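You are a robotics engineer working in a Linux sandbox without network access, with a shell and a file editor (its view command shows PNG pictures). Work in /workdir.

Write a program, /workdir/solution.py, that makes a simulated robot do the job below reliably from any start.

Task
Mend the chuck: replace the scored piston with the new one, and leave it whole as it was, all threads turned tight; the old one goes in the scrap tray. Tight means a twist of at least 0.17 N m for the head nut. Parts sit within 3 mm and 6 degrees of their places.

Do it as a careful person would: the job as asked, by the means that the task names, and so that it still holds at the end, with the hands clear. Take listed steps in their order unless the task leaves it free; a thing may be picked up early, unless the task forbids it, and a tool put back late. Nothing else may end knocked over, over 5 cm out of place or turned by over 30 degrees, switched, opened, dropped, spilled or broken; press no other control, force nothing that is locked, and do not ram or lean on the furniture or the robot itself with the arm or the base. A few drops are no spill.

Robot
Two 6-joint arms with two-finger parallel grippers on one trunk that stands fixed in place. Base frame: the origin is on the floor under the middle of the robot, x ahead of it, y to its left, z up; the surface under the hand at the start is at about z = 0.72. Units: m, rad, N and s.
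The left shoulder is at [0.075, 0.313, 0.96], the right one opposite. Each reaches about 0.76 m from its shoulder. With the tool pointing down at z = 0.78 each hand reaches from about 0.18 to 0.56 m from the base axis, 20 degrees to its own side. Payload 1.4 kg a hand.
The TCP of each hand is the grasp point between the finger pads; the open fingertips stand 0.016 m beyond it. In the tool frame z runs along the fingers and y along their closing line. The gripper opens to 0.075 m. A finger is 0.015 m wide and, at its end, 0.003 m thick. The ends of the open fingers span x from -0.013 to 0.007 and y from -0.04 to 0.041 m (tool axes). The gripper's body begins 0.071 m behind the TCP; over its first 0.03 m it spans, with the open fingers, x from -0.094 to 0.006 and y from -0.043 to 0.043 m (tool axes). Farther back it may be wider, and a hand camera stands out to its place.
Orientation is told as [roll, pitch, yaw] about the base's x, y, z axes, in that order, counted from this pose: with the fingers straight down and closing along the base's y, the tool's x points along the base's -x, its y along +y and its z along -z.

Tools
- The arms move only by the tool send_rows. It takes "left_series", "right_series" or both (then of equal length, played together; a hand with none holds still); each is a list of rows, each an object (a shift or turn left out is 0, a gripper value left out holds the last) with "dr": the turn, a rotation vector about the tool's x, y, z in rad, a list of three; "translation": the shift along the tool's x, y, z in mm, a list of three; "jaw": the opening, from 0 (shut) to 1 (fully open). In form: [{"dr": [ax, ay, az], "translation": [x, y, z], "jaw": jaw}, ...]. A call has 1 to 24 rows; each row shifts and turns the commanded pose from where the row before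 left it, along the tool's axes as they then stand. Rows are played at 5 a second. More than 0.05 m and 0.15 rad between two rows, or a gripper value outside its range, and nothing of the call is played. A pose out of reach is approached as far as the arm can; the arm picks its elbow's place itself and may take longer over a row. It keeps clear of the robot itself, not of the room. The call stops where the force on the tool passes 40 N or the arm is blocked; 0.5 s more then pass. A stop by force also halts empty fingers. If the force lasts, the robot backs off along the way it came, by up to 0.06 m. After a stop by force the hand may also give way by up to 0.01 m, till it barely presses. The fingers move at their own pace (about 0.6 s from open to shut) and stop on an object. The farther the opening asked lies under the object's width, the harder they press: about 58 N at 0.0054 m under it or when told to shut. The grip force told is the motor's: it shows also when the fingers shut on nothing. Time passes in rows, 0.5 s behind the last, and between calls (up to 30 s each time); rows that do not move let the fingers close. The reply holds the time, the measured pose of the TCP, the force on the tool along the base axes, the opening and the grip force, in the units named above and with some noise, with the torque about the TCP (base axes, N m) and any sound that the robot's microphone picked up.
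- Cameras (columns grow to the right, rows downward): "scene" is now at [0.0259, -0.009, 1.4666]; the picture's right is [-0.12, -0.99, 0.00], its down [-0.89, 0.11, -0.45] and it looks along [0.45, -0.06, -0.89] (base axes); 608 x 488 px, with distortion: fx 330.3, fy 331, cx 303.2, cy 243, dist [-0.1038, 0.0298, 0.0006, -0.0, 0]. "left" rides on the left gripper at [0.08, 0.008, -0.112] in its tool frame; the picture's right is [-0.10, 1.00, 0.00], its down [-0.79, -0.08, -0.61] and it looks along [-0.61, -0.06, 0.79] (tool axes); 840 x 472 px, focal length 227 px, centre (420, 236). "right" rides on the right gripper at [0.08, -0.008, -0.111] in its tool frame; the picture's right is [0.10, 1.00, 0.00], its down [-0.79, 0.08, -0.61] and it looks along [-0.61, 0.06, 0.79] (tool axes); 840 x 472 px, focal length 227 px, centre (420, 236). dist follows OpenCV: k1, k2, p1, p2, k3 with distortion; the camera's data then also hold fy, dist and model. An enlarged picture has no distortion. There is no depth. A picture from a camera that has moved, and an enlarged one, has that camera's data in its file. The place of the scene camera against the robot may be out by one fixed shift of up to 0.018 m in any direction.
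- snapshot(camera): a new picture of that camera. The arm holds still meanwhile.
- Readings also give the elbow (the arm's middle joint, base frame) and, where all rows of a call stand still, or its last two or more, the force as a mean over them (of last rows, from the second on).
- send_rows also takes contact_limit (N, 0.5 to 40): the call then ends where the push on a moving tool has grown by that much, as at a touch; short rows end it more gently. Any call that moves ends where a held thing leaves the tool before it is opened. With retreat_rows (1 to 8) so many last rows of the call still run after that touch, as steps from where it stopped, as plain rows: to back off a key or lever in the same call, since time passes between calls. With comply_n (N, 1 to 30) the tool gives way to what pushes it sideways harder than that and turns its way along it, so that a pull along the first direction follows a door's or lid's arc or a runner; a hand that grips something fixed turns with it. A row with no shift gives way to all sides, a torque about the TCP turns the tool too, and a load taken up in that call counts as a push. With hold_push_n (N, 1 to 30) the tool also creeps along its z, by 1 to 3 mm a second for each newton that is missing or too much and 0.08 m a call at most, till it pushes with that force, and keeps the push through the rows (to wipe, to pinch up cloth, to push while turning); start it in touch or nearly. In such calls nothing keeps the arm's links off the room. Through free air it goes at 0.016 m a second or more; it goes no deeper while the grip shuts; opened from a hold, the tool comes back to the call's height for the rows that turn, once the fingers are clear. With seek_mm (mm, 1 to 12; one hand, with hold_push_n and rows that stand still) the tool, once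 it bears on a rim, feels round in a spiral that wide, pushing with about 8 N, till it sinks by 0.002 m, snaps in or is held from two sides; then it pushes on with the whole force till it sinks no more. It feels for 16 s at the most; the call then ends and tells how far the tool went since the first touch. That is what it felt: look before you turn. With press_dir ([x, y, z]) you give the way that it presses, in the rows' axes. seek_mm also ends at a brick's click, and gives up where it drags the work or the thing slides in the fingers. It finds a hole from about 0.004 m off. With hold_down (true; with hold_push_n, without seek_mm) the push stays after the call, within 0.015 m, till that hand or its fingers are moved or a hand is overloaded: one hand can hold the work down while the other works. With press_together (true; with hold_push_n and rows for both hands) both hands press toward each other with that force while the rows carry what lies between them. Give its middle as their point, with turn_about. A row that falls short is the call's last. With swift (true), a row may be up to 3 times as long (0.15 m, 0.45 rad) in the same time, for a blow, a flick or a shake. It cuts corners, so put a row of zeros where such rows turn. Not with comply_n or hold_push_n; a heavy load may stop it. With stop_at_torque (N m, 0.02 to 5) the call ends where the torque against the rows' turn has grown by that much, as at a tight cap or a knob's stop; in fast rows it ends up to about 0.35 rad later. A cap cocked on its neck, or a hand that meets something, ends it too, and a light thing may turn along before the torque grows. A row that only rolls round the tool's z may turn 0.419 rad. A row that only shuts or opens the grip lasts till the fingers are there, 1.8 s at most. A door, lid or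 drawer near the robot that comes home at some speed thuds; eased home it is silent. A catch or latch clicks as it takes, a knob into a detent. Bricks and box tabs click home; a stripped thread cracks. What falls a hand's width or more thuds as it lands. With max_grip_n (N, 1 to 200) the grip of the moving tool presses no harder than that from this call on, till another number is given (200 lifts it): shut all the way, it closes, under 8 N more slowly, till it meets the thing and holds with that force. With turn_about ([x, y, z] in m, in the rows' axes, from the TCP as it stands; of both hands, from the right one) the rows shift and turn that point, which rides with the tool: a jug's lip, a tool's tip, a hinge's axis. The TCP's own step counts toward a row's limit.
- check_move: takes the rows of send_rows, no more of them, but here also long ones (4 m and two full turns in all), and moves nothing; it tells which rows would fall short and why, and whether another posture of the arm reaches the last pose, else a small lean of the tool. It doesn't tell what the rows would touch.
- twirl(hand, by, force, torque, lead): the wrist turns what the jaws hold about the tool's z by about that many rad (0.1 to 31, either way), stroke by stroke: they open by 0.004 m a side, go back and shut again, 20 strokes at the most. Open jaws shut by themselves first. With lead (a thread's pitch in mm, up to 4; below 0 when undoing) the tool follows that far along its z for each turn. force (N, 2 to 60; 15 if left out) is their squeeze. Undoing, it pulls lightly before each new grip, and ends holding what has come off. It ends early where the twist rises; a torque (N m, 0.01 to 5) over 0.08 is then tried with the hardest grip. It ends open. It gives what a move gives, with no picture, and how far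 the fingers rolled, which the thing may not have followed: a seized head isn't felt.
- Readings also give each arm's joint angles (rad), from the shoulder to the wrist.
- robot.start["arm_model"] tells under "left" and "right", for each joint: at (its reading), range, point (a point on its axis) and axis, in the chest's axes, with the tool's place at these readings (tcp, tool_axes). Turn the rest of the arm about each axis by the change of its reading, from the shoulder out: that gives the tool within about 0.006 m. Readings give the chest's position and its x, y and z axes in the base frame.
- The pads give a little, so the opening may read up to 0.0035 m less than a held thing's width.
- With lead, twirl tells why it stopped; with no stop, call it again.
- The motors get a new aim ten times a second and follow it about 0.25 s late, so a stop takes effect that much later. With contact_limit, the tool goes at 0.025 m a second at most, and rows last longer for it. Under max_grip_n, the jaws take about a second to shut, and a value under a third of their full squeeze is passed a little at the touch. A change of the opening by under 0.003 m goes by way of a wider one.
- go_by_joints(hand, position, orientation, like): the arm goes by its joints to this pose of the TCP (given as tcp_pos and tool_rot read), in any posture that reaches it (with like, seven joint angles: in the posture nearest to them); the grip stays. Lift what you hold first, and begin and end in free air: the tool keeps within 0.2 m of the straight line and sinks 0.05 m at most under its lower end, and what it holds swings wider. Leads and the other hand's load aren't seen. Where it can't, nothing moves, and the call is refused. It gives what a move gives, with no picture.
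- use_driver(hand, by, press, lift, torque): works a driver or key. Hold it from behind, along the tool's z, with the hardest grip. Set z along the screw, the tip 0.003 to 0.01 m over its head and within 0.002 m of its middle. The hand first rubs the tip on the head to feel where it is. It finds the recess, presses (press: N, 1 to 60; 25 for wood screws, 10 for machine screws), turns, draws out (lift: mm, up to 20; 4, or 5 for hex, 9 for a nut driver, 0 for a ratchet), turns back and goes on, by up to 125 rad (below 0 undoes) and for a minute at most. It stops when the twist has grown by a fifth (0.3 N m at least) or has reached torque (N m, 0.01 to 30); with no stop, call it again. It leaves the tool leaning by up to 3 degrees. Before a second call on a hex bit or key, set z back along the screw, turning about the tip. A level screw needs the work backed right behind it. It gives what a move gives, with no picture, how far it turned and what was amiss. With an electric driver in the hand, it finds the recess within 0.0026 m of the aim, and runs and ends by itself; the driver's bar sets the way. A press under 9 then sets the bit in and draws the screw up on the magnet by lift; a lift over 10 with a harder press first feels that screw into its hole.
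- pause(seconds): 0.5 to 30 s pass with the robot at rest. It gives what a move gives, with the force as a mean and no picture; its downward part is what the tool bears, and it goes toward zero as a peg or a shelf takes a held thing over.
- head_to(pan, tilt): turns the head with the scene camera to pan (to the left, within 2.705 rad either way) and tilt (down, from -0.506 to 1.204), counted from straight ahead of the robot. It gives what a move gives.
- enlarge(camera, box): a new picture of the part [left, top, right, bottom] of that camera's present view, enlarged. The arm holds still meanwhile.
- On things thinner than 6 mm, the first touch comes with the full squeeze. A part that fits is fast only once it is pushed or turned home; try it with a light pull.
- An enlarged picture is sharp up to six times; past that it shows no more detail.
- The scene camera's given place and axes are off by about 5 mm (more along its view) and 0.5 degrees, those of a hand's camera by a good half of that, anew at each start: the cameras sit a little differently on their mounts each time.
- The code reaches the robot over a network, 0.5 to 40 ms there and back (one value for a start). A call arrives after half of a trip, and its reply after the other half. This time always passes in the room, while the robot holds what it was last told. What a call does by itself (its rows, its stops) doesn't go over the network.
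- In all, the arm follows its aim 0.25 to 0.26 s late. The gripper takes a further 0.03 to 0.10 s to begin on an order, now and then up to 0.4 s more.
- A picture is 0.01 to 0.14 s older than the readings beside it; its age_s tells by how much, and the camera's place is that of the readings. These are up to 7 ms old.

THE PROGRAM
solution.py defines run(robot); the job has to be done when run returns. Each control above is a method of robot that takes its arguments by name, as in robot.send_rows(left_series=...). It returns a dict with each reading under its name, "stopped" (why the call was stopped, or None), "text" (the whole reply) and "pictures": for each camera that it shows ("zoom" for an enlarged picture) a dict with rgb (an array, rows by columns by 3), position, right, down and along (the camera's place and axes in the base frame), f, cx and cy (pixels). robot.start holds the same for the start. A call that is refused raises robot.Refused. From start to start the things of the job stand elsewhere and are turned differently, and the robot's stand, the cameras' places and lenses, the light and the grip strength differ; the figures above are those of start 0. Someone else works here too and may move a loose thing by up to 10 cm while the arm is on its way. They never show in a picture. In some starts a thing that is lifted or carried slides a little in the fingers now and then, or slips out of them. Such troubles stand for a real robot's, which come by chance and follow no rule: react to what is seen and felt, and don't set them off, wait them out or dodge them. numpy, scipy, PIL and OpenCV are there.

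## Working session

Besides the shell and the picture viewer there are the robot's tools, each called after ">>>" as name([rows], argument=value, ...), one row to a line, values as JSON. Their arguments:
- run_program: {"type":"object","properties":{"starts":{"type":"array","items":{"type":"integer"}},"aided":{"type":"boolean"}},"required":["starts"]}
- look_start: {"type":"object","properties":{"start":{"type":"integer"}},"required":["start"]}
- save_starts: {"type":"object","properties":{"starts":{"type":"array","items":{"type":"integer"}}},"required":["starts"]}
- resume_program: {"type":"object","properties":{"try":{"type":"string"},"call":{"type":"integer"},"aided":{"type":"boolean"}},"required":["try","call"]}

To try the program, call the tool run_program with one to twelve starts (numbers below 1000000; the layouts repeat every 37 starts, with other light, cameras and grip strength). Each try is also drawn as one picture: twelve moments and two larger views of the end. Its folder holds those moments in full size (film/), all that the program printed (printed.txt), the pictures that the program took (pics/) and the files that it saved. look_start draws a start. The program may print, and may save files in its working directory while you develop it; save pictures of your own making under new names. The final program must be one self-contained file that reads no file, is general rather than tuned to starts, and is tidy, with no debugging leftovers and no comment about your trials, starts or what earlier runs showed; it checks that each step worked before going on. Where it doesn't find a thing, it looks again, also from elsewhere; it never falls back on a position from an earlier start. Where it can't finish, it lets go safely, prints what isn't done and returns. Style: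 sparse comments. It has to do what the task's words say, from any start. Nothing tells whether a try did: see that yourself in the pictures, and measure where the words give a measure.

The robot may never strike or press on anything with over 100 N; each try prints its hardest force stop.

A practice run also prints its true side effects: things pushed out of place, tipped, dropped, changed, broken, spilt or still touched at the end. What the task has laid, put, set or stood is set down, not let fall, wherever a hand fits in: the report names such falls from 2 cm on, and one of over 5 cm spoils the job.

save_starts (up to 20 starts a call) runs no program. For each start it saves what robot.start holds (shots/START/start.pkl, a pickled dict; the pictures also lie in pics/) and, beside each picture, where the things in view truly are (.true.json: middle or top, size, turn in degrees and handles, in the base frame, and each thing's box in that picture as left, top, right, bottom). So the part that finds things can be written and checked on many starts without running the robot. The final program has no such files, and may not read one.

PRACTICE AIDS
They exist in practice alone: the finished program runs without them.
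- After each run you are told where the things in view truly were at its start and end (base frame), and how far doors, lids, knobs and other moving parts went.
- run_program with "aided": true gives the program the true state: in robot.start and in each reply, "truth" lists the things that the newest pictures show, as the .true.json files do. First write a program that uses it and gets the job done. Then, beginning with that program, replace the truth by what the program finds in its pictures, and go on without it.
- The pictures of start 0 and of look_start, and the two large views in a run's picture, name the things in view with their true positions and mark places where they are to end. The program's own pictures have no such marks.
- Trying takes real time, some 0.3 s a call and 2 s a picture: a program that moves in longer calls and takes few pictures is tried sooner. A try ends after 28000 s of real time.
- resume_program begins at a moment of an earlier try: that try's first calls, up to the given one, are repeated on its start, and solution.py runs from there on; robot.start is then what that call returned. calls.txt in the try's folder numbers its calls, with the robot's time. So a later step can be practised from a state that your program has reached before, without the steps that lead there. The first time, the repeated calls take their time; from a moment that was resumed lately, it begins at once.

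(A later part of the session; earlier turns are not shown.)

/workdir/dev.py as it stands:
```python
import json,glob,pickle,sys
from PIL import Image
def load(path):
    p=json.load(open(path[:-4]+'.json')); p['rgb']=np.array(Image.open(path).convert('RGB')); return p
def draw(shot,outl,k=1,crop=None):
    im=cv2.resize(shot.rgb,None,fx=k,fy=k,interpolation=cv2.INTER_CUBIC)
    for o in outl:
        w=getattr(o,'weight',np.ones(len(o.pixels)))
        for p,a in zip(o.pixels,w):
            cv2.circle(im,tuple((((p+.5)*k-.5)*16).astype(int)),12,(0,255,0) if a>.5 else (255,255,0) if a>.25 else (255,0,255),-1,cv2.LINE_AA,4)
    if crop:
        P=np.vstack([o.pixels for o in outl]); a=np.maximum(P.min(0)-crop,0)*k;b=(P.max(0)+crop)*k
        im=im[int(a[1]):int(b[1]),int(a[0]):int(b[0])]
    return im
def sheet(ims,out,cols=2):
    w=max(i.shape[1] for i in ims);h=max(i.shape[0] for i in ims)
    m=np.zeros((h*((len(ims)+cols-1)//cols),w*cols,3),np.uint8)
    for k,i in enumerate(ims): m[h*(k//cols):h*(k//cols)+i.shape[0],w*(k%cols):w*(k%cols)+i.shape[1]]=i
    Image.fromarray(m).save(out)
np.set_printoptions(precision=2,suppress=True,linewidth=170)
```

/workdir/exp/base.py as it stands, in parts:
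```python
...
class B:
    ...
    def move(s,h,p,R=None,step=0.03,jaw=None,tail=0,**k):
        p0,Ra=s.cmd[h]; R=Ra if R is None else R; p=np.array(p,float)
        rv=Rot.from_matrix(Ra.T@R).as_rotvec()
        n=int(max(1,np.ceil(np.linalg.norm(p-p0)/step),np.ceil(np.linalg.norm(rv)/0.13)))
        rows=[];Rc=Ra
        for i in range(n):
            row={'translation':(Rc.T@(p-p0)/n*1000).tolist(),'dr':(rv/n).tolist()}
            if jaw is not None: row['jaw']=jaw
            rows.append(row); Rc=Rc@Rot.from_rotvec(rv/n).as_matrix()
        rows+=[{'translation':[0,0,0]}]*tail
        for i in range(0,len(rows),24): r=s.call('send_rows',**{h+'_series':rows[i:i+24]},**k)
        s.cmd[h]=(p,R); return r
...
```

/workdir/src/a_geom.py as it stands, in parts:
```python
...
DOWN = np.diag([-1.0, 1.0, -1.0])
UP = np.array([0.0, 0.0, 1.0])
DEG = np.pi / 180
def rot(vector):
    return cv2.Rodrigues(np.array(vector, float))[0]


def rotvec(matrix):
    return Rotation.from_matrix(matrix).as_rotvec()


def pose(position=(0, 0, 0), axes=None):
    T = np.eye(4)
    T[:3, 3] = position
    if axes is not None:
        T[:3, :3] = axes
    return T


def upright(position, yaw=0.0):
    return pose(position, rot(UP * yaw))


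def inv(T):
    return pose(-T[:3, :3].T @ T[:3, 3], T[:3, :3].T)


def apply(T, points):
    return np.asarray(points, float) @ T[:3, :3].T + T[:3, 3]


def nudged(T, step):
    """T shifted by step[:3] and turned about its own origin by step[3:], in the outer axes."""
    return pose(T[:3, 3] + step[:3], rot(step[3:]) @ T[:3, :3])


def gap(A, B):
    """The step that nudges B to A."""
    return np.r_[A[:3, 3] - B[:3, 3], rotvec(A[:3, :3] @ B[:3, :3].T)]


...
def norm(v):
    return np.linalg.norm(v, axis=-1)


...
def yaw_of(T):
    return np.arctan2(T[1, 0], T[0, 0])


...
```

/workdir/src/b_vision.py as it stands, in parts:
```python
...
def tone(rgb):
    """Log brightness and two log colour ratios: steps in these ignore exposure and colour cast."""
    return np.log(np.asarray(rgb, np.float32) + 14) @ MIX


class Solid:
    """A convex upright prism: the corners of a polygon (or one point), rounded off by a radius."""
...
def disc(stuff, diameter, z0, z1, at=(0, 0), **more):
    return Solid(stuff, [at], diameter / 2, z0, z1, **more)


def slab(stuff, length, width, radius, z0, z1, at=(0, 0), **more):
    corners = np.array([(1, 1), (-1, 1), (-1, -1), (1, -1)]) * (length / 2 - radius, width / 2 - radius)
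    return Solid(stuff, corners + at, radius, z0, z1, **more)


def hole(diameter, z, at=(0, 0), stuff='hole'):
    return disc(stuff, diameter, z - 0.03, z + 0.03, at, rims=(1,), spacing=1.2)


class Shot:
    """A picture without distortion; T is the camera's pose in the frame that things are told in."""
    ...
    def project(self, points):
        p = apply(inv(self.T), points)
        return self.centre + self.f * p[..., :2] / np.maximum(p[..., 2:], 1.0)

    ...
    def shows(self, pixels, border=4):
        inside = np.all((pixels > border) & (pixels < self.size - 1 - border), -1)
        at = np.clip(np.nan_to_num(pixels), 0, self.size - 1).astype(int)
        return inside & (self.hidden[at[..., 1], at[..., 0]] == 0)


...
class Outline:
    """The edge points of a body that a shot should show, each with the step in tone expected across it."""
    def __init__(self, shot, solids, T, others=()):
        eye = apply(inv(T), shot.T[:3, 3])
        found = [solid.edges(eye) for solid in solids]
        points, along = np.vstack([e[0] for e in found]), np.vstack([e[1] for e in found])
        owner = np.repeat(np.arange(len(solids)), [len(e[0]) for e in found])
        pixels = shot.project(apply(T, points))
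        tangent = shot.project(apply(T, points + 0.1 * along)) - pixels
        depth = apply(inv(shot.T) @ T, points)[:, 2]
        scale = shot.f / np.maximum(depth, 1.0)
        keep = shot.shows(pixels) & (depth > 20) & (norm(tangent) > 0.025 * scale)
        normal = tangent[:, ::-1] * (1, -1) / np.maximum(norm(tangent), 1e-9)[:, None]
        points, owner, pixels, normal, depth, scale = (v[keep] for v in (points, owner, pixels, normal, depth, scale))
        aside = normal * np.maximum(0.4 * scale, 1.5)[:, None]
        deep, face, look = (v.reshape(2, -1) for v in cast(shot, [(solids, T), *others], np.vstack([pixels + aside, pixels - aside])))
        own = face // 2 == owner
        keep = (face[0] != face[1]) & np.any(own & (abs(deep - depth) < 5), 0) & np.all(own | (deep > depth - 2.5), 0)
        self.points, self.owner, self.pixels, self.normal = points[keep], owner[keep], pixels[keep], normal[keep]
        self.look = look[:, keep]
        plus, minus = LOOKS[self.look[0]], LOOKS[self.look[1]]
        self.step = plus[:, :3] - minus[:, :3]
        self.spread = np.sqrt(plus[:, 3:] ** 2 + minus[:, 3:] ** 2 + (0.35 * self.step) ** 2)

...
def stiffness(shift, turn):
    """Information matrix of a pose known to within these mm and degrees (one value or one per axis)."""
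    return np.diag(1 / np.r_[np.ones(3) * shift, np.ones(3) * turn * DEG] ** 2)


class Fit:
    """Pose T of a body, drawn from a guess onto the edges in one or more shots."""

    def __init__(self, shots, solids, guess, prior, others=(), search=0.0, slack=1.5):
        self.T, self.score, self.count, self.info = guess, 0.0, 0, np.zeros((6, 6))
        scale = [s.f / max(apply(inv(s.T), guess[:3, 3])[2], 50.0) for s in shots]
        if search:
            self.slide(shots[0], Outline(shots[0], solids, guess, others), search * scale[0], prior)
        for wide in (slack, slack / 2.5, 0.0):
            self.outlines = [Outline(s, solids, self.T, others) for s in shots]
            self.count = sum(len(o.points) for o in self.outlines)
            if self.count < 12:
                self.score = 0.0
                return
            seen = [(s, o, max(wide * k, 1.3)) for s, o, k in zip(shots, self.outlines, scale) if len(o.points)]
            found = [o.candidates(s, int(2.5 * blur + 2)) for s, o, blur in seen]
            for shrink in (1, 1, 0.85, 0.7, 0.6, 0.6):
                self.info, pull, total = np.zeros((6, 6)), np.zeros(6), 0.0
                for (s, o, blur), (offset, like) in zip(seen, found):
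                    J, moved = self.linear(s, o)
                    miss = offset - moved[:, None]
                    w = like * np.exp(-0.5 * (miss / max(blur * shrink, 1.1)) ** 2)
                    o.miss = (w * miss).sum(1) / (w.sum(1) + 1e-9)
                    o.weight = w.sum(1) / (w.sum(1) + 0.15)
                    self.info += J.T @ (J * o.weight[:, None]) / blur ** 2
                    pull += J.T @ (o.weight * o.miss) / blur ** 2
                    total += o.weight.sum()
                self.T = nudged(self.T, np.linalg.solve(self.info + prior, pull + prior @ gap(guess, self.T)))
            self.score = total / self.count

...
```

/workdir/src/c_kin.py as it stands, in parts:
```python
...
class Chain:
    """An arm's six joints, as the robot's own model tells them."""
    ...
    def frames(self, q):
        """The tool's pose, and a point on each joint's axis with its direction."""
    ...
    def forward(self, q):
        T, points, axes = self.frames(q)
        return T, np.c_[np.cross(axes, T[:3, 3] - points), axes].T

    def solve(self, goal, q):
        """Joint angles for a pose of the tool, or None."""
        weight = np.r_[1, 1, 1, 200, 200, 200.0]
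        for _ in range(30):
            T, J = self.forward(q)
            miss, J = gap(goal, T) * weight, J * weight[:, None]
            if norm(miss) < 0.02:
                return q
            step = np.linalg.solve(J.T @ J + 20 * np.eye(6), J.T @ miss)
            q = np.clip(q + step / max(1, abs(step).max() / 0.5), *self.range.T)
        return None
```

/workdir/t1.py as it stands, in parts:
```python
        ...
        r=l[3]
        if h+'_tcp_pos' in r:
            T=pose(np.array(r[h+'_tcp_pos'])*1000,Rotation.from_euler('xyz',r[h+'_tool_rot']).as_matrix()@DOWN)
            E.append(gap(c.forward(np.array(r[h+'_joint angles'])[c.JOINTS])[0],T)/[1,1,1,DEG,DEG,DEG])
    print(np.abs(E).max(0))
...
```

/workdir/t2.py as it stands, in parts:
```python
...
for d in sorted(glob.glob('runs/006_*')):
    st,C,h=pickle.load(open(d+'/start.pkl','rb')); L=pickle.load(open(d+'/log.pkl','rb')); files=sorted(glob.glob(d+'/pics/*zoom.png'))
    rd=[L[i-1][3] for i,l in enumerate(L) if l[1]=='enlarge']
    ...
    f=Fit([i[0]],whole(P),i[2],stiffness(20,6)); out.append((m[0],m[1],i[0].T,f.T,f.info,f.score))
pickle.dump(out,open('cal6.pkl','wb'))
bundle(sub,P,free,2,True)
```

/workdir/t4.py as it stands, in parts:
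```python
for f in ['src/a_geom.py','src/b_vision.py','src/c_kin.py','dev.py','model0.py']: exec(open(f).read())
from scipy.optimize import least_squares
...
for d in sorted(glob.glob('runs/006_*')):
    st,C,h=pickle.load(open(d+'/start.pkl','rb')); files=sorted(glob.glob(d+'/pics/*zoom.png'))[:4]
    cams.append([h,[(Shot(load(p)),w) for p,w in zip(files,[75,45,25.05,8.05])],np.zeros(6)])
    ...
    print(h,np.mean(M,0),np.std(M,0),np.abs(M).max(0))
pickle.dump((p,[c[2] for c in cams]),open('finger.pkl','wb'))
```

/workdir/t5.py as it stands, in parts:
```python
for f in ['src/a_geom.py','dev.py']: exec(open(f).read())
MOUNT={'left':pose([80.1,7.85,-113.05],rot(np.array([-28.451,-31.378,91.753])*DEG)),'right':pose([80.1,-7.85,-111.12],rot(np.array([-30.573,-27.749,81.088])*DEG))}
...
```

```bash
cd /workdir; cat > t3.py <<'E'
for f in ['src/a_geom.py','src/b_vision.py','src/c_kin.py','dev.py','model0.py']: exec(open(f).read())
D=pickle.load(open('cal6.pkl','rb')); U=np.array([1,1,1,DEG,DEG,DEG])
MOUNT={'left':pose([80.1,7.85,-113.05],rot(np.array([-28.451,-31.378,91.753])*DEG)),'right':pose([80.1,-7.85,-111.12],rot(np.array([-30.573,-27.749,81.088])*DEG))}
G=MOUNT['right']@inv(nudged(MOUNT['right'],np.array([10.09,0,8.45,0,-5.61*DEG,0])))
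ms=pickle.load(open('finger.pkl','rb'))[1]
def toolpose(r,h): return pose(np.array(r[h+'_tcp_pos'])*1000,Rotation.from_euler('xyz',r[h+'_tool_rot']).as_matrix()@DOWN)
for mode in('cam','tcp','joints'):
  print(mode)
  for d,m in zip(sorted({x[0] for x in D}),ms):
    st,C,h=pickle.load(open(d+'/start.pkl','rb')); ch=Chain(st,h); M=G@nudged(MOUNT[h],m)
    rows=[];ys=[];Q=[];Js=[];prev=None;Fs=[]
    L=pickle.load(open(d+'/log.pkl','rb')); RR=[l[3] for l in L if l[1]=='send_rows']
    for _,r,Tc,T,info,sc in [x for x in D if x[0]==d and x[5]>.66]:
        q=np.array(r[h+'_joint angles'])[ch.JOINTS]; Tt,J=ch.forward(q); _,pts,ax=ch.frames(q)
        k=[x['t'] for x in RR].index(r['t']); sg=np.clip((q-np.array(RR[k-1][h+'_joint angles'])[ch.JOINTS])/.005,-1,1)
        if mode=='cam': Tt=Tc@inv(MOUNT[h])
        if mode=='tcp': Tt=toolpose(r,h)
        true=C@inv(T)@Tc@inv(M); e=gap(true,Tt)
        com=apply(Tt,[-44,0,-130]); tq=np.array([np.cross(com-p,-UP)@a for p,a in zip(pts,ax)])/1000
        A=np.zeros((6,16)); A[:,:6]=J; A[:3,6]=Tt[:3,2]; A[:,7:11]=J[:,1:5]*tq[1:5]; A[:,11:16]=(J*sg)[:,[0,2,3,4,5]]
        rows.append(A);ys.append(e);Q.append(q);Js.append(J)
    W=np.tile(1/(U*[.5,.5,.5,.15,.15,.15]),len(ys)); A=np.vstack(rows)*W[:,None]; y=np.concatenate(ys)*W
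    x=np.linalg.solve(A.T@A+np.diag(1/np.r_[[3*DEG]*6,2,[10*DEG]*4,[.3*DEG]*5]**2),A.T@y)
    res=np.array([e-a@x for a,e in zip(rows,ys)])
    print(d[9:],'off',x[:6]/DEG,'tz %.1f'%x[6],'sag',x[7:11]/DEG,'bl',x[11:]/DEG,'rms',np.sqrt((res**2).mean(0))/U)
E
python3 t3.py
```

```text
cam
start0 off [ 0.37 -3.12  1.96 -2.19  0.22 -0.44] tz -0.5 sag [ 4.02  0.2   2.67 14.27] bl [-0.1   0.   -0.04 -0.05 -0.  ] rms [0.46 1.05 0.4  0.18 0.21 0.07]
start1 off [ 0.35  1.85 -1.72  0.8   1.09 -2.17] tz -3.4 sag [-1.91  2.65  9.24 -5.2 ] bl [-0.15  0.03  0.   -0.06 -0.02] rms [0.41 0.57 0.47 0.21 0.21 0.13]
start23 off [ 1.32 -3.04  3.03 -3.77  2.04  1.45] tz -6.8 sag [ 4.57 -0.75  1.85 -1.73] bl [-0.1   0.02 -0.   -0.05 -0.07] rms [0.57 0.98 0.42 0.25 0.31 0.2 ]
start4 off [ 0.91 -2.52  2.56 -3.1   1.25  1.8 ] tz -4.4 sag [ 3.14 -0.1   2.37 16.14] bl [-0.08 -0.02 -0.06 -0.03  0.  ] rms [0.41 1.24 0.29 0.12 0.15 0.07]
start5 off [-1.33  1.42 -0.55  1.21 -2.92 -2.48] tz -1.8 sag [ -1.19  -2.79  13.13 -10.28] bl [-0.15  0.04 -0.04 -0.05 -0.01] rms [0.54 0.84 0.33 0.26 0.2  0.21]
start9 off [-0.29 -0.83  0.03 -0.27  0.85  5.66] tz -1.0 sag [1.33 2.18 8.04 3.56] bl [-0.12  0.01  0.   -0.03  0.  ] rms [0.66 0.57 0.57 0.1  0.1  0.08]
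tcp
start0 off [ 0.49 -3.19  1.81 -2.23  0.28 -0.38] tz -0.0 sag [ 3.99  1.09  0.37 13.76] bl [-0.09 -0.01 -0.05 -0.04 -0.01] rms [0.46 1.12 0.42 0.2  0.22 0.07]
start1 off [ 0.35  1.7  -1.64  0.67  0.98 -2.18] tz -3.3 sag [-1.81  3.04  7.53 -6.34] bl [-0.15  0.04  0.01 -0.07 -0.02] rms [0.4  0.59 0.51 0.21 0.23 0.12]
start23 off [ 1.34 -3.36  3.1  -3.76  2.09  1.51] tz -6.0 sag [ 4.71 -0.26  1.88 -5.72] bl [-0.1   0.02 -0.   -0.04 -0.07] rms [0.56 1.04 0.44 0.26 0.33 0.2 ]
start4 off [ 0.8  -2.75  2.69 -3.09  1.3   1.64] tz -4.3 sag [ 3.51 -0.34  1.58 12.36] bl [-0.08 -0.01 -0.04 -0.04  0.  ] rms [0.38 1.2  0.32 0.13 0.16 0.08]
start5 off [-1.22  1.07 -0.29  1.28 -2.99 -2.37] tz -1.2 sag [ -0.7   -3.54  13.16 -11.86] bl [-0.15  0.04 -0.05 -0.03 -0.01] rms [0.49 0.81 0.27 0.25 0.2  0.21]
start9 off [-0.38 -0.67 -0.51 -0.06  0.75  5.45] tz -0.3 sag [1.03 3.79 5.05 2.13] bl [-0.12  0.01 -0.01 -0.04 -0.  ] rms [0.69 0.58 0.48 0.11 0.11 0.09]
joints
start0 off [ 0.51 -3.16  1.71 -2.15  0.28 -0.35] tz 0.2 sag [ 3.86  1.22 -3.18 16.41] bl [-0.1  -0.   -0.05 -0.04  0.  ] rms [0.51 1.12 0.45 0.19 0.23 0.09]
start1 off [ 0.36  1.59 -1.43  0.65  1.   -2.16] tz -3.5 sag [-1.53  2.2   8.63 -8.17] bl [-0.15  0.04  0.01 -0.07 -0.02] rms [0.49 0.64 0.55 0.2  0.2  0.1 ]
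start23 off [ 1.37 -3.45  3.6  -3.86  2.08  1.54] tz -6.3 sag [ 4.8  -1.67  0.28 -4.06] bl [-0.09 -0.01 -0.01 -0.05 -0.06] rms [0.59 1.05 0.5  0.25 0.32 0.22]
start4 off [ 0.78 -2.76  2.89 -3.07  1.29  1.65] tz -4.2 sag [ 3.53 -1.21  2.86 15.43] bl [-0.07 -0.03 -0.06 -0.03  0.01] rms [0.38 1.19 0.4  0.14 0.16 0.09]
start5 off [-1.23  1.12 -0.07  1.19 -3.01 -2.38] tz -1.8 sag [ -0.69  -4.18  11.55 -16.2 ] bl [-0.14  0.02 -0.05 -0.04  0.01] rms [0.54 0.78 0.37 0.26 0.21 0.2 ]
start9 off [-0.38 -0.5  -0.16 -0.08  0.76  5.45] tz -0.4 sag [0.52 2.59 7.57 1.23] bl [-0.12 -0.01 -0.01 -0.03  0.  ] rms [0.72 0.55 0.55 0.09 0.12 0.09]
```

```bash
cd /workdir; python3 - <<'E'
s=open('t3.py').read()
s=s.replace("A=np.zeros((6,16))","A=np.zeros((6,28))").replace("        rows.append(A)","        dq=q-np.array([.35,.6,1.5,1.1,1.57,0]); A[:,16:22]=J*np.sin(dq); A[:,22:28]=J*(np.cos(dq)-1)\n        rows.append(A)")
s=s.replace("[10*DEG]*4,[.3*DEG]*5]","[2*DEG]*4,[.3*DEG]*5,[2*DEG]*12]").replace("'bl',x[11:]/DEG,","'bl',x[11:16]/DEG,'\\n   sin',x[16:22]/DEG,'cos',x[22:]/DEG,").replace("('cam','tcp','joints')","('cam','tcp')")
open('t3.py','w').write(s)
E
python3 t3.py
```

```text
cam
start0 off [ 0.39 -0.84  2.65 -2.51  0.24 -0.41] tz -1.3 sag [-2.19 -1.15 -0.39  0.03] bl [-0.14  0.02 -0.02 -0.07 -0.01] 
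   sin [ 1.04  0.12 -1.34 -1.9  -0.29 -0.14] cos [ 0.6   2.3  -0.75  0.65 -0.26  0.02] rms [0.4  0.49 0.3  0.18 0.18 0.12]
start1 off [ 0.35  1.44 -1.57  0.65  1.12 -1.99] tz -4.2 sag [-0.71  2.49  2.8   0.03] bl [-0.15  0.02 -0.02 -0.07 -0.03] 
   sin [ 0.03  0.08  0.5   1.2   0.49 -0.34] cos [-2.81  0.51 -1.79  0.71  0.92 -0.19] rms [0.46 0.49 0.46 0.21 0.19 0.13]
start23 off [ 1.15 -2.22  2.06 -3.03  2.1   1.61] tz -3.0 sag [1.96 1.   0.8  0.05] bl [-0.17  0.   -0.02 -0.1  -0.08] 
   sin [ 1.5   0.8   0.11 -0.23  1.28 -0.23] cos [ 1.23  0.06 -2.66  0.94  0.01  0.5 ] rms [0.58 0.66 0.39 0.22 0.31 0.2 ]
start4 off [ 1.04 -1.52  2.8  -2.94  1.24  1.82] tz -2.8 sag [-0.28 -0.64  0.02  0.07] bl [-0.12 -0.   -0.04 -0.04 -0.  ] 
   sin [ 1.05  0.14 -0.92 -1.5  -0.73 -0.23] cos [ 1.13  1.08 -0.63  0.45 -0.4   0.07] rms [0.45 0.67 0.27 0.13 0.14 0.13]
start5 off [-1.41  0.81 -1.6   1.29 -2.93 -2.46] tz -1.5 sag [0.34 1.3  1.39 0.19] bl [-0.14  0.04 -0.01 -0.06 -0.01] 
   sin [-0.58 -0.01  0.05 -0.67  0.94 -0.  ] cos [ 0.78  0.84  1.02 -0.33  0.82  0.14] rms [0.51 0.69 0.32 0.25 0.21 0.2 ]
start9 off [-0.34 -0.45  0.26 -0.36  0.85  5.68] tz -1.5 sag [0.48 1.36 0.93 0.04] bl [-0.14  0.02  0.   -0.05  0.01] 
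   sin [ 0.39 -0.11 -0.55 -0.88  0.8  -0.13] cos [-2.45  2.72 -0.34 -1.94  0.35 -0.  ] rms [0.49 0.54 0.51 0.08 0.09 0.08]
tcp
start0 off [ 0.51 -0.99  2.7  -2.53  0.28 -0.35] tz -0.7 sag [-2.04 -1.14 -0.72 -0.02] bl [-0.14  0.01 -0.03 -0.06 -0.01] 
   sin [ 1.13  0.05 -1.37 -1.93 -0.1  -0.15] cos [ 0.21  2.43 -0.88  1.04 -0.37  0.02] rms [0.4  0.54 0.35 0.19 0.19 0.12]
start1 off [ 0.35  1.37 -1.41  0.53  1.01 -2.01] tz -4.1 sag [-0.85  2.49  2.76 -0.03] bl [-0.16  0.03 -0.02 -0.08 -0.02] 
   sin [ 0.2   0.08  0.44  1.3   0.61 -0.33] cos [-3.3   0.43 -1.64  0.93  0.73 -0.21] rms [0.44 0.53 0.5  0.21 0.21 0.12]
start23 off [ 1.16 -2.45  2.28 -3.03  2.16  1.67] tz -2.3 sag [ 1.87  0.87  0.75 -0.08] bl [-0.17  0.01 -0.01 -0.09 -0.09] 
   sin [ 1.61  0.66 -0.08 -0.43  1.64 -0.24] cos [ 1.39  0.33 -2.71  0.87 -0.1   0.52] rms [0.58 0.67 0.41 0.22 0.33 0.2 ]
start4 off [ 0.93 -1.67  2.83 -2.89  1.3   1.68] tz -2.4 sag [-0.05 -0.72 -0.3  -0.02] bl [-0.12  0.   -0.03 -0.06 -0.  ] 
   sin [ 1.16  0.38 -0.83 -1.59 -0.27 -0.24] cos [ 0.61  0.7  -0.5   0.69 -0.31  0.1 ] rms [0.38 0.61 0.31 0.13 0.15 0.14]
start5 off [-1.3   0.67 -1.46  1.43 -2.99 -2.34] tz -0.7 sag [0.25 0.91 1.17 0.06] bl [-0.14  0.03 -0.03 -0.04 -0.01] 
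   sin [-0.51  0.07  0.15 -0.68  0.89 -0.02] cos [0.82 0.19 0.5  0.15 0.71 0.17] rms [0.44 0.7  0.28 0.25 0.21 0.2 ]
start9 off [-0.44 -0.53  0.12 -0.21  0.75  5.48] tz -1.0 sag [ 0.81  1.43  0.75 -0.02] bl [-0.14  0.02 -0.01 -0.05 -0.  ] 
   sin [ 0.49 -0.28 -0.59 -0.7   1.13 -0.16] cos [-1.93  2.21 -0.1  -1.92  0.37  0.02] rms [0.49 0.58 0.4  0.1  0.11 0.08]
```

```bash
cd /workdir; python3 - <<'E'
s=open('src/b_vision.py').read()
s=s.replace('''    def __init__(self, shots, solids, guess, prior, others=(), search=0.0, slack=1.5):''','''    def __init__(self, shots, solids, guess, prior, others=(), search=0.0, slack=1.5, trace=Outline):''')
s=s.replace("Outline(shots[0], solids, guess, others)","trace(shots[0], solids, guess, others)").replace("[Outline(s, solids, self.T, others) for s in shots]","[trace(s, solids, self.T, others) for s in shots]")
s=s.replace("keep = (face[0] != face[1]) & np.any","flush = (look[0] == look[1]) & (abs(deep[0] - deep[1]) < 2)\n        keep = ~flush & (face[0] != face[1]) & np.any")
open('src/b_vision.py','w').write(s)
E
cat > src/b2_parts.py <<'E'
# ---------------------------------------------------------------- the parts

# Colour of the top and of the side, and how much brightness and hue vary.
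STUFF = {
    'table': ((205, 185, 145), (205, 185, 145), 0.25, 0.08),
    'black': ((40, 38, 33), (35, 33, 28), 0.3, 0.1),
    'body': ((120, 130, 90), (100, 103, 66), 0.25, 0.1),
    'label': ((165, 152, 127), (165, 152, 127), 0.2, 0.08),
    'gasket': ((110, 42, 34), (88, 35, 27), 0.25, 0.2),
    'head': ((80, 80, 64), (64, 59, 42), 0.25, 0.1),
    'steel': ((185, 170, 146), (150, 132, 100), 0.4, 0.12),
    'rust': ((120, 90, 62), (110, 80, 52), 0.4, 0.2),
    'brass': ((190, 150, 75), (160, 120, 50), 0.4, 0.2),
    'ring': ((45, 55, 75), (45, 55, 75), 0.3, 0.3),
    'hole': ((35, 30, 22), (35, 30, 22), 0.6, 0.2),
    'finger': ((55, 52, 47), (55, 52, 47), 0.3, 0.1),
}
STUFF_ROW = {name: k for k, name in enumerate(STUFF)}
LOOKS = np.array([[*tone(v[side]), v[2], v[3], v[3]] for v in STUFF.values() for side in (0, 1)], np.float32)

TABLE = 720.0
STUDS = [(-45.0, 0.0), (45.0, 0.0)]
SIGNS = [(1, 1), (-1, 1), (-1, -1), (1, -1)]
BODY = [slab('black', 148.9, 78.4, 1.5, 0, 8.4), slab('body', 112.2, 44.6, 3, 8.4, 66.3),
        slab('label', 60.1, 0.2, 0, 21.6, 50, (0, -22.3)), hole(25, 66.3),
        *[disc('steel', 9.1, 8.4, 11.7, (66.35 * a, 31.25 * b)) for a, b in SIGNS],
        *[disc('steel', 6, 66.3, 108, at, rims=(0,)) for at in STUDS]]
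GASKET = [slab('gasket', 116, 48, 3, 0, 4.7), hole(18, 4.7), *[hole(8, 4.7, at) for at in STUDS]]
JAW = np.array([(16.6, 0), (26.9, 0), (26.9, 12.8), (11.25, 12.8)])
HEAD = [slab('head', 112, 44, 3, 0, 26), hole(11.9, 26), *[hole(7.5, 26, at) for at in STUDS],
        *[Solid('black', (JAW * (a, b))[::a * b], 0, 26, 34) for a, b in SIGNS]]
NUT = [disc('steel', 25.05, 8.5, 17.7), disc('steel', 13, 0, 8.5, rims=(0,)), hole(6.8, 17.7)]
BUSH = [disc('brass', 24, 4, 16), hole(11, 16)]


def piston(stuff):
    return [disc(stuff, 24, 0, 16), disc('ring', 24.1, 3.5, 6), disc('ring', 24.1, 10, 12.5),
            disc(stuff, 10, 16, 42.5, rims=(0,)), disc(stuff, 7.2, 42.5, 44, rims=(1,))]


# The outline of a finger as its own hand's camera sees it, from the pad's far edge round the tip.
FINGER = np.array([(-30.7, 0.05, -21.2), (-24.7, 0.05, -9.7), (-17.6, 0.05, 1.6), (-11.3, 0.05, 9.1), (-4.2, 0.05, 16.4),
                   (7.5, 0.05, 15.25), (6.17, 0.6, 15.38), (6.17, 2.0, 15.38), (6.18, 2.94, 13.87), (6.27, 4.82, 3.32),
                   (6.37, 6.92, -8.75), (6.4, 7.83, -12.77), (6.5, 12.84, -24.84), (6.6, 17.82, -36.91),
                   (6.67, 21.2, -44.95), (6.72, 23.03, -50.99)])
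FINGER_SAMPLES = (5, 5, 5, 5, 5, 0, 5, 0, 10, 10, 3, 10, 10, 6, 4)
TIP = 16.0


class FingerOutline(Outline):
    def __init__(self, shot, corners, T, others=()):
        spans = list(zip(corners[:-1], corners[1:], FINGER_SAMPLES))
        points = np.array([a + (b - a) * (k + 0.5) / n for a, b, n in spans for k in range(n)]) + (0, shot.width / 2, 0)
        along = np.array([(b - a) / norm(b - a) for a, b, n in spans for _ in range(n)])
        points, along = np.vstack([points, points * (1, -1, 1)]), np.vstack([along, along * (-1, 1, -1)])
        pixels = shot.project(apply(T, points))
        tangent = shot.project(apply(T, points + 0.1 * along)) - pixels
        keep = shot.shows(pixels)
        self.points, self.pixels = points[keep], pixels[keep]
        self.normal = (tangent[:, ::-1] * (1, -1) / norm(tangent)[:, None])[keep]
        step = LOOKS[0, :3] - LOOKS[2 * STUFF_ROW['finger'], :3]
        self.step, self.spread = np.tile(step, (keep.sum(), 1)), np.tile((0.6, 0.4, 0.4), (keep.sum(), 1))
E
cat > src/d_arm.py <<'E'
# ---------------------------------------------------------------- an arm

MOUNTS = {'left': pose((80.1, 7.85, -111.1), rot(np.radians([-28.45, -31.38, 91.75]))),
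          'right': pose((80.1, -7.85, -111.1), rot(np.radians([-30.57, -27.75, 81.09])))}
OPEN = 75.0


class Trouble(Exception):
    """A step did not work."""


class Arm:
    """Moves a hand to true poses, learning from its camera how far the motors' readings are out."""
    PLAY = np.radians([0.145, 0, 0, 0, 0.06, 0.02])
    MIDDLE = np.array([0.35, 0.6, 1.5, 1.1, 1.57, 0.0])
    # Joint offsets, their sine and cosine terms, sag, the base's shift, and the tool's shift and turn.
    DOUBT = np.r_[[2.5 * DEG] * 6, [1.0 * DEG] * 12, [1.5 * DEG] * 3, 15, 15, 3, 1, 1, 2, [0.25 * DEG] * 3]

    def __init__(self, robot, side):
        self.robot, self.side = robot, side
        self.chain, self.mount = Chain(robot.start, side), MOUNTS[side]
        self.lens = robot.start['pictures'][side]
        self.info, self.pull = np.diag(1 / self.DOUBT ** 2), np.zeros(len(self.DOUBT))
        self.errors = np.zeros(len(self.DOUBT))
        self.links = self.chain.at
        self.fix_at, self.fix_rest = self.chain.tool, np.zeros(6)
        self.take(robot.start)
        self.aim = self.read

    def take(self, reply):
        told = {key[len(self.side) + 1:]: value for key, value in reply.items() if key.startswith(self.side + '_')}
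        self.read = pose(np.array(told['tcp_pos']) * 1000, Rotation.from_euler('xyz', told['tool_rot']).as_matrix() @ DOWN)
        self.q = np.array(told['joint angles'])[Chain.JOINTS]
        self.links = np.clip(self.links, self.q - self.PLAY, self.q + self.PLAY)
        self.force, self.moment = np.array(told['force']), np.array(told['moment'])
        self.width, self.squeeze = told['grip_width'] * 1000, told['finger_force']

    def call(self, name, **arguments):
        reply = getattr(self.robot, name)(**arguments)
        self.take(reply)
        return reply

    def error_terms(self, q):
        T, points, axes = self.chain.frames(q)
        J = np.c_[np.cross(axes, T[:3, 3] - points), axes].T
        load = (np.cross(apply(T, (-44, 0, -130)) - points, -UP) * axes).sum(1) / 1000
        off = q - self.MIDDLE
        return np.hstack([J, J * np.sin(off), J * (np.cos(off) - 1), (J * load)[:, 1:4], np.eye(6)[:, :3], np.kron(np.eye(2), T[:3, :3])])

    def error(self, read, q):
        terms, away = self.error_terms(q), gap(read, self.fix_at)
        fresh = np.exp(-(norm(away[:3]) / 100) ** 2 - (norm(away[3:]) / 0.8) ** 2)
        return terms @ self.errors + terms[:, :6] @ (self.links - self.q) + fresh * self.fix_rest

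    @property
    def T(self):
        """The best guess of the tool's true pose."""
        return nudged(self.read, self.error(self.read, self.q))

    def learn(self, true, doubt):
        terms = self.error_terms(self.q)
        seen = gap(true, self.read) - terms[:, :6] @ (self.links - self.q)
        scatter = np.linalg.inv(stiffness(0.7, 0.15))
        away = gap(self.read, self.fix_at)
        news = np.clip(norm(away[:3]) / 30 + norm(away[3:]) / 0.3, 0.1, 1)
        weight = news * np.linalg.inv(doubt + scatter)
        self.info += terms.T @ weight @ terms
        self.pull += terms.T @ weight @ seen
        self.errors = np.linalg.solve(self.info, self.pull)
        self.fix_at, self.fix_rest = self.read, scatter @ np.linalg.solve(doubt + scatter, seen - terms @ self.errors)

    def doubt(self):
        terms = self.error_terms(self.q)
        return terms @ np.linalg.solve(self.info, terms.T) + np.linalg.inv(stiffness(1.0, 0.25))

    def reading_for(self, goal, q=None):
        """The reading and the joint angles at which the tool truly has this pose; the angles are None out of reach."""
        read, q = goal, self.q if q is None else q
        for _ in range(3):
            read = nudged(goal, -self.error(read, q))
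            q, reached = self.chain.solve(read, q)
        return read, q if reached else None

    def play(self, aims, jaw=None, rest=0, **options):
        """Send the aim through these poses, one row each."""
        rows, last = [], self.aim
        for aim in aims:
            step = inv(last) @ aim
            rows.append({'translation': step[:3, 3].tolist(), 'dr': rotvec(step[:3, :3]).tolist()})
            last = aim
        rows += [{'translation': [0, 0, 0]} for _ in range(rest)]
        if jaw is not None:
            rows[0]['jaw'] = float(np.clip(jaw / OPEN, 0, 1))
        for first in range(0, len(rows), 24):
            reply = self.call('send_rows', **{self.side + '_series': rows[first:first + 24]}, **options)
            if reply['stopped']:
                self.aim = self.read
                return reply['stopped']
        self.aim = self.read if 'hold_push_n' in options or 'comply_n' in options else last
        return None

    def go(self, *goals, pace=35.0, **options):
        """Go along straight lines through these true poses; tells why it stopped short, if it did."""
        aims, last, q = [], self.aim, self.q
        for goal in goals:
            read, found = self.reading_for(goal, q)
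            step, q = gap(read, last), q if found is None else found
            n = int(max(norm(step[:3]) / pace, norm(step[3:]) / 0.14)) + 1
            aims += [nudged(last, step * (k + 1) / n) for k in range(n)]
            last = read
        return self.play(aims, **options)

    def shift(self, step, rows=1, **options):
        step = np.r_[step, 0, 0, 0][:6]
        return self.play([nudged(self.aim, step * (k + 1) / rows) for k in range(rows)], **options)

    def settle(self, goal, within=0.5, tries=8):
        """Work against the joints' friction until the tool rests at the goal."""
        for _ in range(tries):
            miss = gap(goal, self.T)
            if norm(miss[:2]) < within and abs(miss[2]) < 2 * within and norm(miss[3:]) < 1.2 * within * DEG:
                return True
            aim = self.aim
            self.shift(0.8 * miss / max(1, norm(miss[:3]) / 10, norm(miss[3:]) / 0.1))
            self.aim = nudged(self.aim, 0.3 * gap(aim, self.aim))
        return False

    def jaws(self, width, **options):
        return self.play([], jaw=width, rest=1, **options)

    def look(self, points, margin=6):
        """An enlarged picture of these points from the hand's camera, or None if they are out of its view."""
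        p = apply(inv(self.T @ self.mount), points)
        pixels = p[:, :2] / np.maximum(p[:, 2:], 10) * self.lens['f'] + (self.lens['cx'], self.lens['cy'])
        low, high = np.maximum(pixels.min(0) - margin, 0), np.minimum(pixels.max(0) + margin, self.lens['rgb'].shape[1::-1])
        if np.any(high - low < 12):
            return None
        reply = self.robot.enlarge(camera=self.side, box=[int(v) for v in (*low, *high)])
        shot = Shot(reply['pictures']['zoom'], self.mount)
        shot.width = self.width
        finger = np.vstack([(-45, 0, -50), FINGER, (7, 25, -75), (-45, 0, -75)]) + (0, self.width / 2, 0)
        palm = np.array([(-45, -75, -18), (-45, 75, -18), (10, 75, -160), (10, -75, -160)])
        for outline in (finger, finger * (1, -1, 1), palm):
            cv2.fillPoly(shot.hidden, [shot.project(outline).astype(np.int32)], 1)
        shot.hidden = cv2.dilate(shot.hidden, np.ones((9, 9), np.uint8))
        shot.T = self.T @ self.mount
        return shot

    def find_mount(self):
        """Measure where the camera sits from the fingers that it sees."""
        shots = []
        for width in (20, OPEN):
            self.jaws(width)
            shot = self.look(apply(self.T, [(6, y, z) for y in (-48, 48) for z in (22, -40)]))
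            shot.T, shot.hidden = self.mount, shot.hidden * 0
            shots.append(shot)
        fit = Fit(shots, FINGER, np.eye(4), stiffness(4, 0.3), search=9, slack=3, trace=FingerOutline)
        if fit.score > 0.45:
            self.mount = inv(fit.T) @ self.mount
        return fit
E
python3 - <<'E'
s=open('src/c_kin.py').read()
s=s.replace('"""Joint angles for a pose of the tool, or None."""','"""The joint angles that come nearest to a pose of the tool, and whether they reach it."""').replace("                return q\n","                return q, True\n").replace("        return None\n","        return q, False\n").replace("range(30)","range(15)").replace("< 0.02","< 0.05")
open('src/c_kin.py','w').write(s)
E
cat > exp/log.py <<'E'

import pickle, time
np.set_printoptions(precision=2,suppress=True,linewidth=200)
U=np.array([1,1,1,DEG,DEG,DEG])
class Spy:
    def __init__(s,robot): s.r=robot; s.start=robot.start; s.Refused=robot.Refused; s.log=[]; s.truth=robot.start.get('truth')
    def __getattr__(s,name):
        def f(**k):
            r=getattr(s.r,name)(**k); s.last=r; s.truth=r.get('truth')
            s.log.append((len(s.log)+1,name,k,{a:b for a,b in r.items() if a!='pictures'}))
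            extra=[l for l in r['text'].split('\n') if not l.startswith(('left_','right_','t:','chest','head pan','left joints','right joints','taken')) and 'times; it has' not in l]
            if (extra and name not in('enlarge','snapshot')) or r['stopped']: print('   #',len(s.log),name,r.get('t'),r['stopped'],extra)
            return r
        return f
def show(a,tag=''):
    print(len(a.robot.log),tag,'T',a.T[:3,3].round(1),'aim-read',(gap(a.aim,a.read)/U).round(1),'F',a.force,'M',a.moment,'w %.1f %.0f'%(a.width,a.squeeze))
def truth(robot,*names):
    print('   TRUTH',[(t['name'],t['centre'],t['yaw'],t['tilt']) for t in robot.truth if any(n in t['name'] for n in names)])
def fix(arm,solids,C,others=(),search=0):
    box=apply(C,[(a*(75 if z==0 else 58),b*(39 if z==0 else 22),z) for a,b in SIGNS for z in(0,115)])
    shot=arm.look(box,margin=6+search)
    T=arm.T; X=np.eye(6); r=C[:3,3]-T[:3,3]; X[:3,3:]=np.cross(np.eye(3),r).T
    f=Fit([shot],solids,C,np.linalg.inv(X@arm.doubt()@X.T*4),others,search=search,slack=3 if search>5 else 1.5)
    true=C@inv(f.T)@T; Xi=np.linalg.inv(X)
    print('  fix %.2f %d'%(f.score,f.count),gap(true,T)/U)
    if f.score>.45: arm.learn(true,Xi@np.linalg.inv(f.info/4+stiffness(50,20))@Xi.T)
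    shot.T=arm.T@arm.mount
    return shot
def hand(p,yaw): return pose(p,rot(UP*yaw)@DOWN)
def run(robot):
    s=Spy(robot)
    try: exp(s)
    finally: pickle.dump(s.log,open('log.pkl','wb'))
def moved(solids,d):
    import copy
    out=[]
    for s in solids:
        s=copy.copy(s); s.corners=s.corners+d[:2]; s.z=(s.z[0]+d[2],s.z[1]+d[2]); s.points=s.points+d; s.levels=s.levels+d[2]
        if not s.round: s.offsets=s.offsets+s.facets@d[:2]
        out.append(s)
    return out
def begin(robot):
    t=[t for t in robot.start['truth'] if t['name']=='jaw head'][0]
    C=upright([t['centre'][0]*1000,t['centre'][1]*1000,720],t['yaw']*DEG); a=Arm(robot,'left' if C[1,3]>0 else 'right')
    y0=yaw_of(C)+np.pi/2
    a.go(hand(apply(C,(0,-130,270)),y0),hand(apply(C,(0,-130,200)),y0))
    f=a.find_mount(); print('mount',f.score,gap(f.T,np.eye(4))/U)
    W=BODY+moved(GASKET,np.array([0,0,66.3]))+moved(HEAD,np.array([0,0,71]))+moved(NUT,np.array([45,0,97]))+moved(NUT,np.array([-45,0,97]))
    for k,(p,yaw) in enumerate([((0,-60,160),0),((0,-20,160),.8),((0,-20,160),-1.2),((0,-10,160),-.3)]):
        a.go(hand(apply(C,p),y0+yaw)); fix(a,W,C,search=25 if k==0 else 8)
    return a,C,y0,W
E
cat > exp/e4.py <<'E'
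def exp(robot):
    a,C,y0,W=begin(robot)
    yaw=y0-.3
    g=hand(apply(C,(-45,0,140)),yaw); a.go(g,jaw=36); fix(a,W,C); print(a.settle(g)); show(a); fix(a,W,C)
    yaw=y0-1.2
    g=hand(apply(C,(-45,0,140)),yaw); a.go(g); fix(a,W,C); print(a.settle(g)); show(a); fix(a,W,C)
    g=hand(apply(C,(-45,0,107+TIP)),yaw); a.go(g,pace=8); print(a.settle(g)); show(a); fix(a,W,C); show(a)
    a.jaws(0); show(a,'shut'); fix(a,W,C); truth(robot,'nut')
    for k in range(8):
        r=a.call('twirl',hand=a.side,by=-3.14,lead=-1.5,force=30); a.aim=a.read; show(a,'twirl'); print(yaw_of(a.T@pose(axes=DOWN))/DEG); fix(a,W[:-3],C); truth(robot,'nut')
        if a.squeeze>3: break
E
cat > mk.sh <<'E'
#!/bin/bash
cat src/a_geom.py src/b_vision.py src/b2_parts.py src/c_kin.py src/d_arm.py exp/log.py "$@" > solution.py
E
chmod +x mk.sh; ./mk.sh exp/e4.py
```

```text
(no output)
```

>>> run_program(starts=[0], aided=true)

```text
start 0: the program ran to its end; ended at 172 s after 38 calls; force stops 0; side effects: service gasket is still touched; picture: runs/007_start0/film.png
truly, at the start (base frame, m): new piston middle [0.276, -0.257, 0.742], turned -57.0 degrees; head gasket middle [0.435, 0.178, 0.788], turned -90.0 degrees; jaw head middle [0.435, 0.178, 0.808], turned -90.0 degrees; head nut middle [0.435, 0.223, 0.826], turned -90.0 degrees; head nut middle [0.435, 0.133, 0.826], turned -90.0 degrees; scrap tray top [0.453, -0.068, 0.724], turned 18.0 degrees; scrap tray middle [0.453, -0.068, 0.732], turned 18.0 degrees; blue piston tray middle [0.365, -0.272, 0.725], turned -90.0 degrees; spray bottle middle [0.55, 0.6, 1.035], turned -20.0 degrees; sponge middle [0.47, 0.77, 0.916]; leaflet middle [0.661, -0.014, 0.853], turned -91.0 degrees
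truly, at the end (base frame, m): new piston middle [0.276, -0.257, 0.742], turned -57.0 degrees; head gasket middle [0.435, 0.178, 0.788], turned -90.0 degrees; guide bush middle [0.435, 0.178, 0.794], turned -90.0 degrees; jaw head middle [0.435, 0.178, 0.808], turned -90.0 degrees; head nut middle [0.435, 0.223, 0.827], turned 119.0 degrees; head nut middle [0.435, 0.133, 0.826], turned -90.0 degrees; scored piston middle [0.435, 0.178, 0.788], turned -90.0 degrees; scrap tray top [0.453, -0.068, 0.724], turned 18.0 degrees; scrap tray middle [0.453, -0.068, 0.732], turned 18.0 degrees; blue piston tray middle [0.365, -0.272, 0.725], turned -90.0 degrees; leaflet middle [0.661, -0.014, 0.853], turned -91.0 degrees; spray bottle middle [0.55, 0.6, 1.035], turned -20.0 degrees
mount 0.6724379715950276 [ 0.75 -0.6   2.13 -0.16 -0.07 -0.05]
  fix 0.72 800 [-1.21 -1.6   0.7  -0.37 -2.22 -1.09]
  fix 0.71 903 [ 1.24  0.99 -0.04 -0.08 -0.04  0.14]
  fix 0.74 680 [ 0.84 -0.18 -1.85 -0.14  0.28  0.3 ]
  fix 0.73 845 [0.26 0.78 0.35 0.13 0.17 0.1 ]
  fix 0.71 919 [-0.33 -1.13  1.25 -0.25 -0.17 -0.08]
True
19  T [435.3 223.3 859.5] aim-read [ 0.6 -0.4 -0.4 -0.1 -0.2 -0.1] F [-5.2  1.8 -2.4] M [-0.01 -0.08  0.05] w 35.7 0
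  fix 0.70 926 [ 0.63 -0.04 -0.82  0.02 -0.09 -0.  ]
  fix 0.74 523 [ 0.01 -0.05  0.14  0.24  0.02 -0.13]
True
25  T [434.8 222.6 860.4] aim-read [-0.1 -1.8  2.3 -0.2 -0.3 -0.1] F [ 9.4 -3.2 -1. ] M [0.15 0.08 0.03] w 35.7 0
  fix 0.72 541 [ 0.02  0.01 -0.37  0.14  0.09 -0.01]
True
29  T [435.  222.7 842.9] aim-read [-0.5  0.5 -1.7  0.1  0.5  0.3] F [0.8 0.5 0.9] M [0.02 0.05 0.02] w 35.7 0
  fix 0.73 511 [-0.06 -0.16  0.41 -0.02 -0.14 -0.01]
30  T [434.9 222.5 843.3] aim-read [-0.5  0.5 -1.7  0.1  0.5  0.3] F [0.8 0.5 0.9] M [0.02 0.05 0.02] w 35.7 0
31 shut T [435.  222.6 842.6] aim-read [-0.8 -0.3 -1.   0.   0.2  0.4] F [-2.6  0.9  1. ] M [-0.01 -0.26 -0.05] w 23.2 58
  fix 0.72 468 [ 0.27  0.03 -0.03 -0.01 -0.08  0.12]
   TRUTH [('head nut', [0.435, 0.223, 0.826], -90.0, 0), ('head nut', [0.435, 0.133, 0.826], -90.0, 0)]
   # 33 twirl 87.2 None ['fingers rolled: -2.827', 'strokes: 4']
33 twirl T [434.1 226.4 829.6] aim-read [0. 0. 0. 0. 0. 0.] F [ 2.2  0.9 -0.7] M [ 0.   -0.03 -0.09] w 75.0 0
109.9443348358526
  fix 0.65 399 [-0.13  0.28  0.7   0.05  0.14 -0.18]
   TRUTH [('head nut', [0.435, 0.223, 0.826], 71.0, 0), ('head nut', [0.435, 0.133, 0.826], -90.0, 0)]
   # 35 twirl 151.3 None ['fingers rolled: -0.052', 'strokes: 3']
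35 twirl T [432.9 229.7 813.2] aim-read [0. 0. 0. 0. 0. 0.] F [-0.9 -0.6  0.6] M [ 0.05 -0.01 -0.05] w 75.0 0
111.93984135218169
  fix 0.66 392 [ 0.   -1.01  0.49 -0.07 -0.09 -0.1 ]
   TRUTH [('head nut', [0.435, 0.223, 0.826], 71.0, 0), ('head nut', [0.435, 0.133, 0.826], -90.0, 0)]
   # 37 twirl 171.6 the grip shut on nothing ['fingers rolled: 0.0', 'strokes: 0', 'stopped: the grip shut on nothing']
37 twirl T [408.6 239.6 808. ] aim-read [0. 0. 0. 0. 0. 0.] F [-0.4  0.6  0.4] M [-0.04  0.05 -0.03] w 0.0 45
111.88421568768118
  fix 0.66 210 [0.22 1.53 0.15 0.23 0.03 0.34]
   TRUTH [('head nut', [0.435, 0.223, 0.827], 119.0, 0), ('head nut', [0.435, 0.133, 0.826], -90.0, 0)]
```

```bash
cd /workdir; cat runs/007*/printed.txt | cut -c1-330
```

```text
mount 0.6724379715950276 [ 0.75 -0.6   2.13 -0.16 -0.07 -0.05]
  fix 0.72 800 [-1.21 -1.6   0.7  -0.37 -2.22 -1.09]
  fix 0.71 903 [ 1.24  0.99 -0.04 -0.08 -0.04  0.14]
  fix 0.74 680 [ 0.84 -0.18 -1.85 -0.14  0.28  0.3 ]
  fix 0.73 845 [0.26 0.78 0.35 0.13 0.17 0.1 ]
  fix 0.71 919 [-0.33 -1.13  1.25 -0.25 -0.17 -0.08]
True
19  T [435.3 223.3 859.5] aim-read [ 0.6 -0.4 -0.4 -0.1 -0.2 -0.1] F [-5.2  1.8 -2.4] M [-0.01 -0.08  0.05] w 35.7 0
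  fix 0.70 926 [ 0.63 -0.04 -0.82  0.02 -0.09 -0.  ]
  fix 0.74 523 [ 0.01 -0.05  0.14  0.24  0.02 -0.13]
True
25  T [434.8 222.6 860.4] aim-read [-0.1 -1.8  2.3 -0.2 -0.3 -0.1] F [ 9.4 -3.2 -1. ] M [0.15 0.08 0.03] w 35.7 0
  fix 0.72 541 [ 0.02  0.01 -0.37  0.14  0.09 -0.01]
True
29  T [435.  222.7 842.9] aim-read [-0.5  0.5 -1.7  0.1  0.5  0.3] F [0.8 0.5 0.9] M [0.02 0.05 0.02] w 35.7 0
  fix 0.73 511 [-0.06 -0.16  0.41 -0.02 -0.14 -0.01]
30  T [434.9 222.5 843.3] aim-read [-0.5  0.5 -1.7  0.1  0.5  0.3] F [0.8 0.5 0.9] M [0.02 0.05 0.02] w 35.7 0
31 shut T [435.  222.6 842.6] aim-read [-0.8 -0.3 -1.   0.   0.2  0.4] F [-2.6  0.9  1. ] M [-0.01 -0.26 -0.05] w 23.2 58
  fix 0.72 468 [ 0.27  0.03 -0.03 -0.01 -0.08  0.12]
   TRUTH [('head nut', [0.435, 0.223, 0.826], -90.0, 0), ('head nut', [0.435, 0.133, 0.826], -90.0, 0)]
   # 33 twirl 87.2 None ['fingers rolled: -2.827', 'strokes: 4']
33 twirl T [434.1 226.4 829.6] aim-read [0. 0. 0. 0. 0. 0.] F [ 2.2  0.9 -0.7] M [ 0.   -0.03 -0.09] w 75.0 0
109.9443348358526
  fix 0.65 399 [-0.13  0.28  0.7   0.05  0.14 -0.18]
   TRUTH [('head nut', [0.435, 0.223, 0.826], 71.0, 0), ('head nut', [0.435, 0.133, 0.826], -90.0, 0)]
   # 35 twirl 151.3 None ['fingers rolled: -0.052', 'strokes: 3']
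35 twirl T [432.9 229.7 813.2] aim-read [0. 0. 0. 0. 0. 0.] F [-0.9 -0.6  0.6] M [ 0.05 -0.01 -0.05] w 75.0 0
111.93984135218169
  fix 0.66 392 [ 0.   -1.01  0.49 -0.07 -0.09 -0.1 ]
   TRUTH [('head nut', [0.435, 0.223, 0.826], 71.0, 0), ('head nut', [0.435, 0.133, 0.826], -90.0, 0)]
   # 37 twirl 171.6 the grip shut on nothing ['fingers rolled: 0.0', 'strokes: 0', 'stopped: the grip shut on nothing']
37 twirl T [408.6 239.6 808. ] aim-read [0. 0. 0. 0. 0. 0.] F [-0.4  0.6  0.4] M [-0.04  0.05 -0.03] w 0.0 45
111.88421568768118
  fix 0.66 210 [0.22 1.53 0.15 0.23 0.03 0.34]
   TRUTH [('head nut', [0.435, 0.223, 0.827], 119.0, 0), ('head nut', [0.435, 0.133, 0.826], -90.0, 0)]
```

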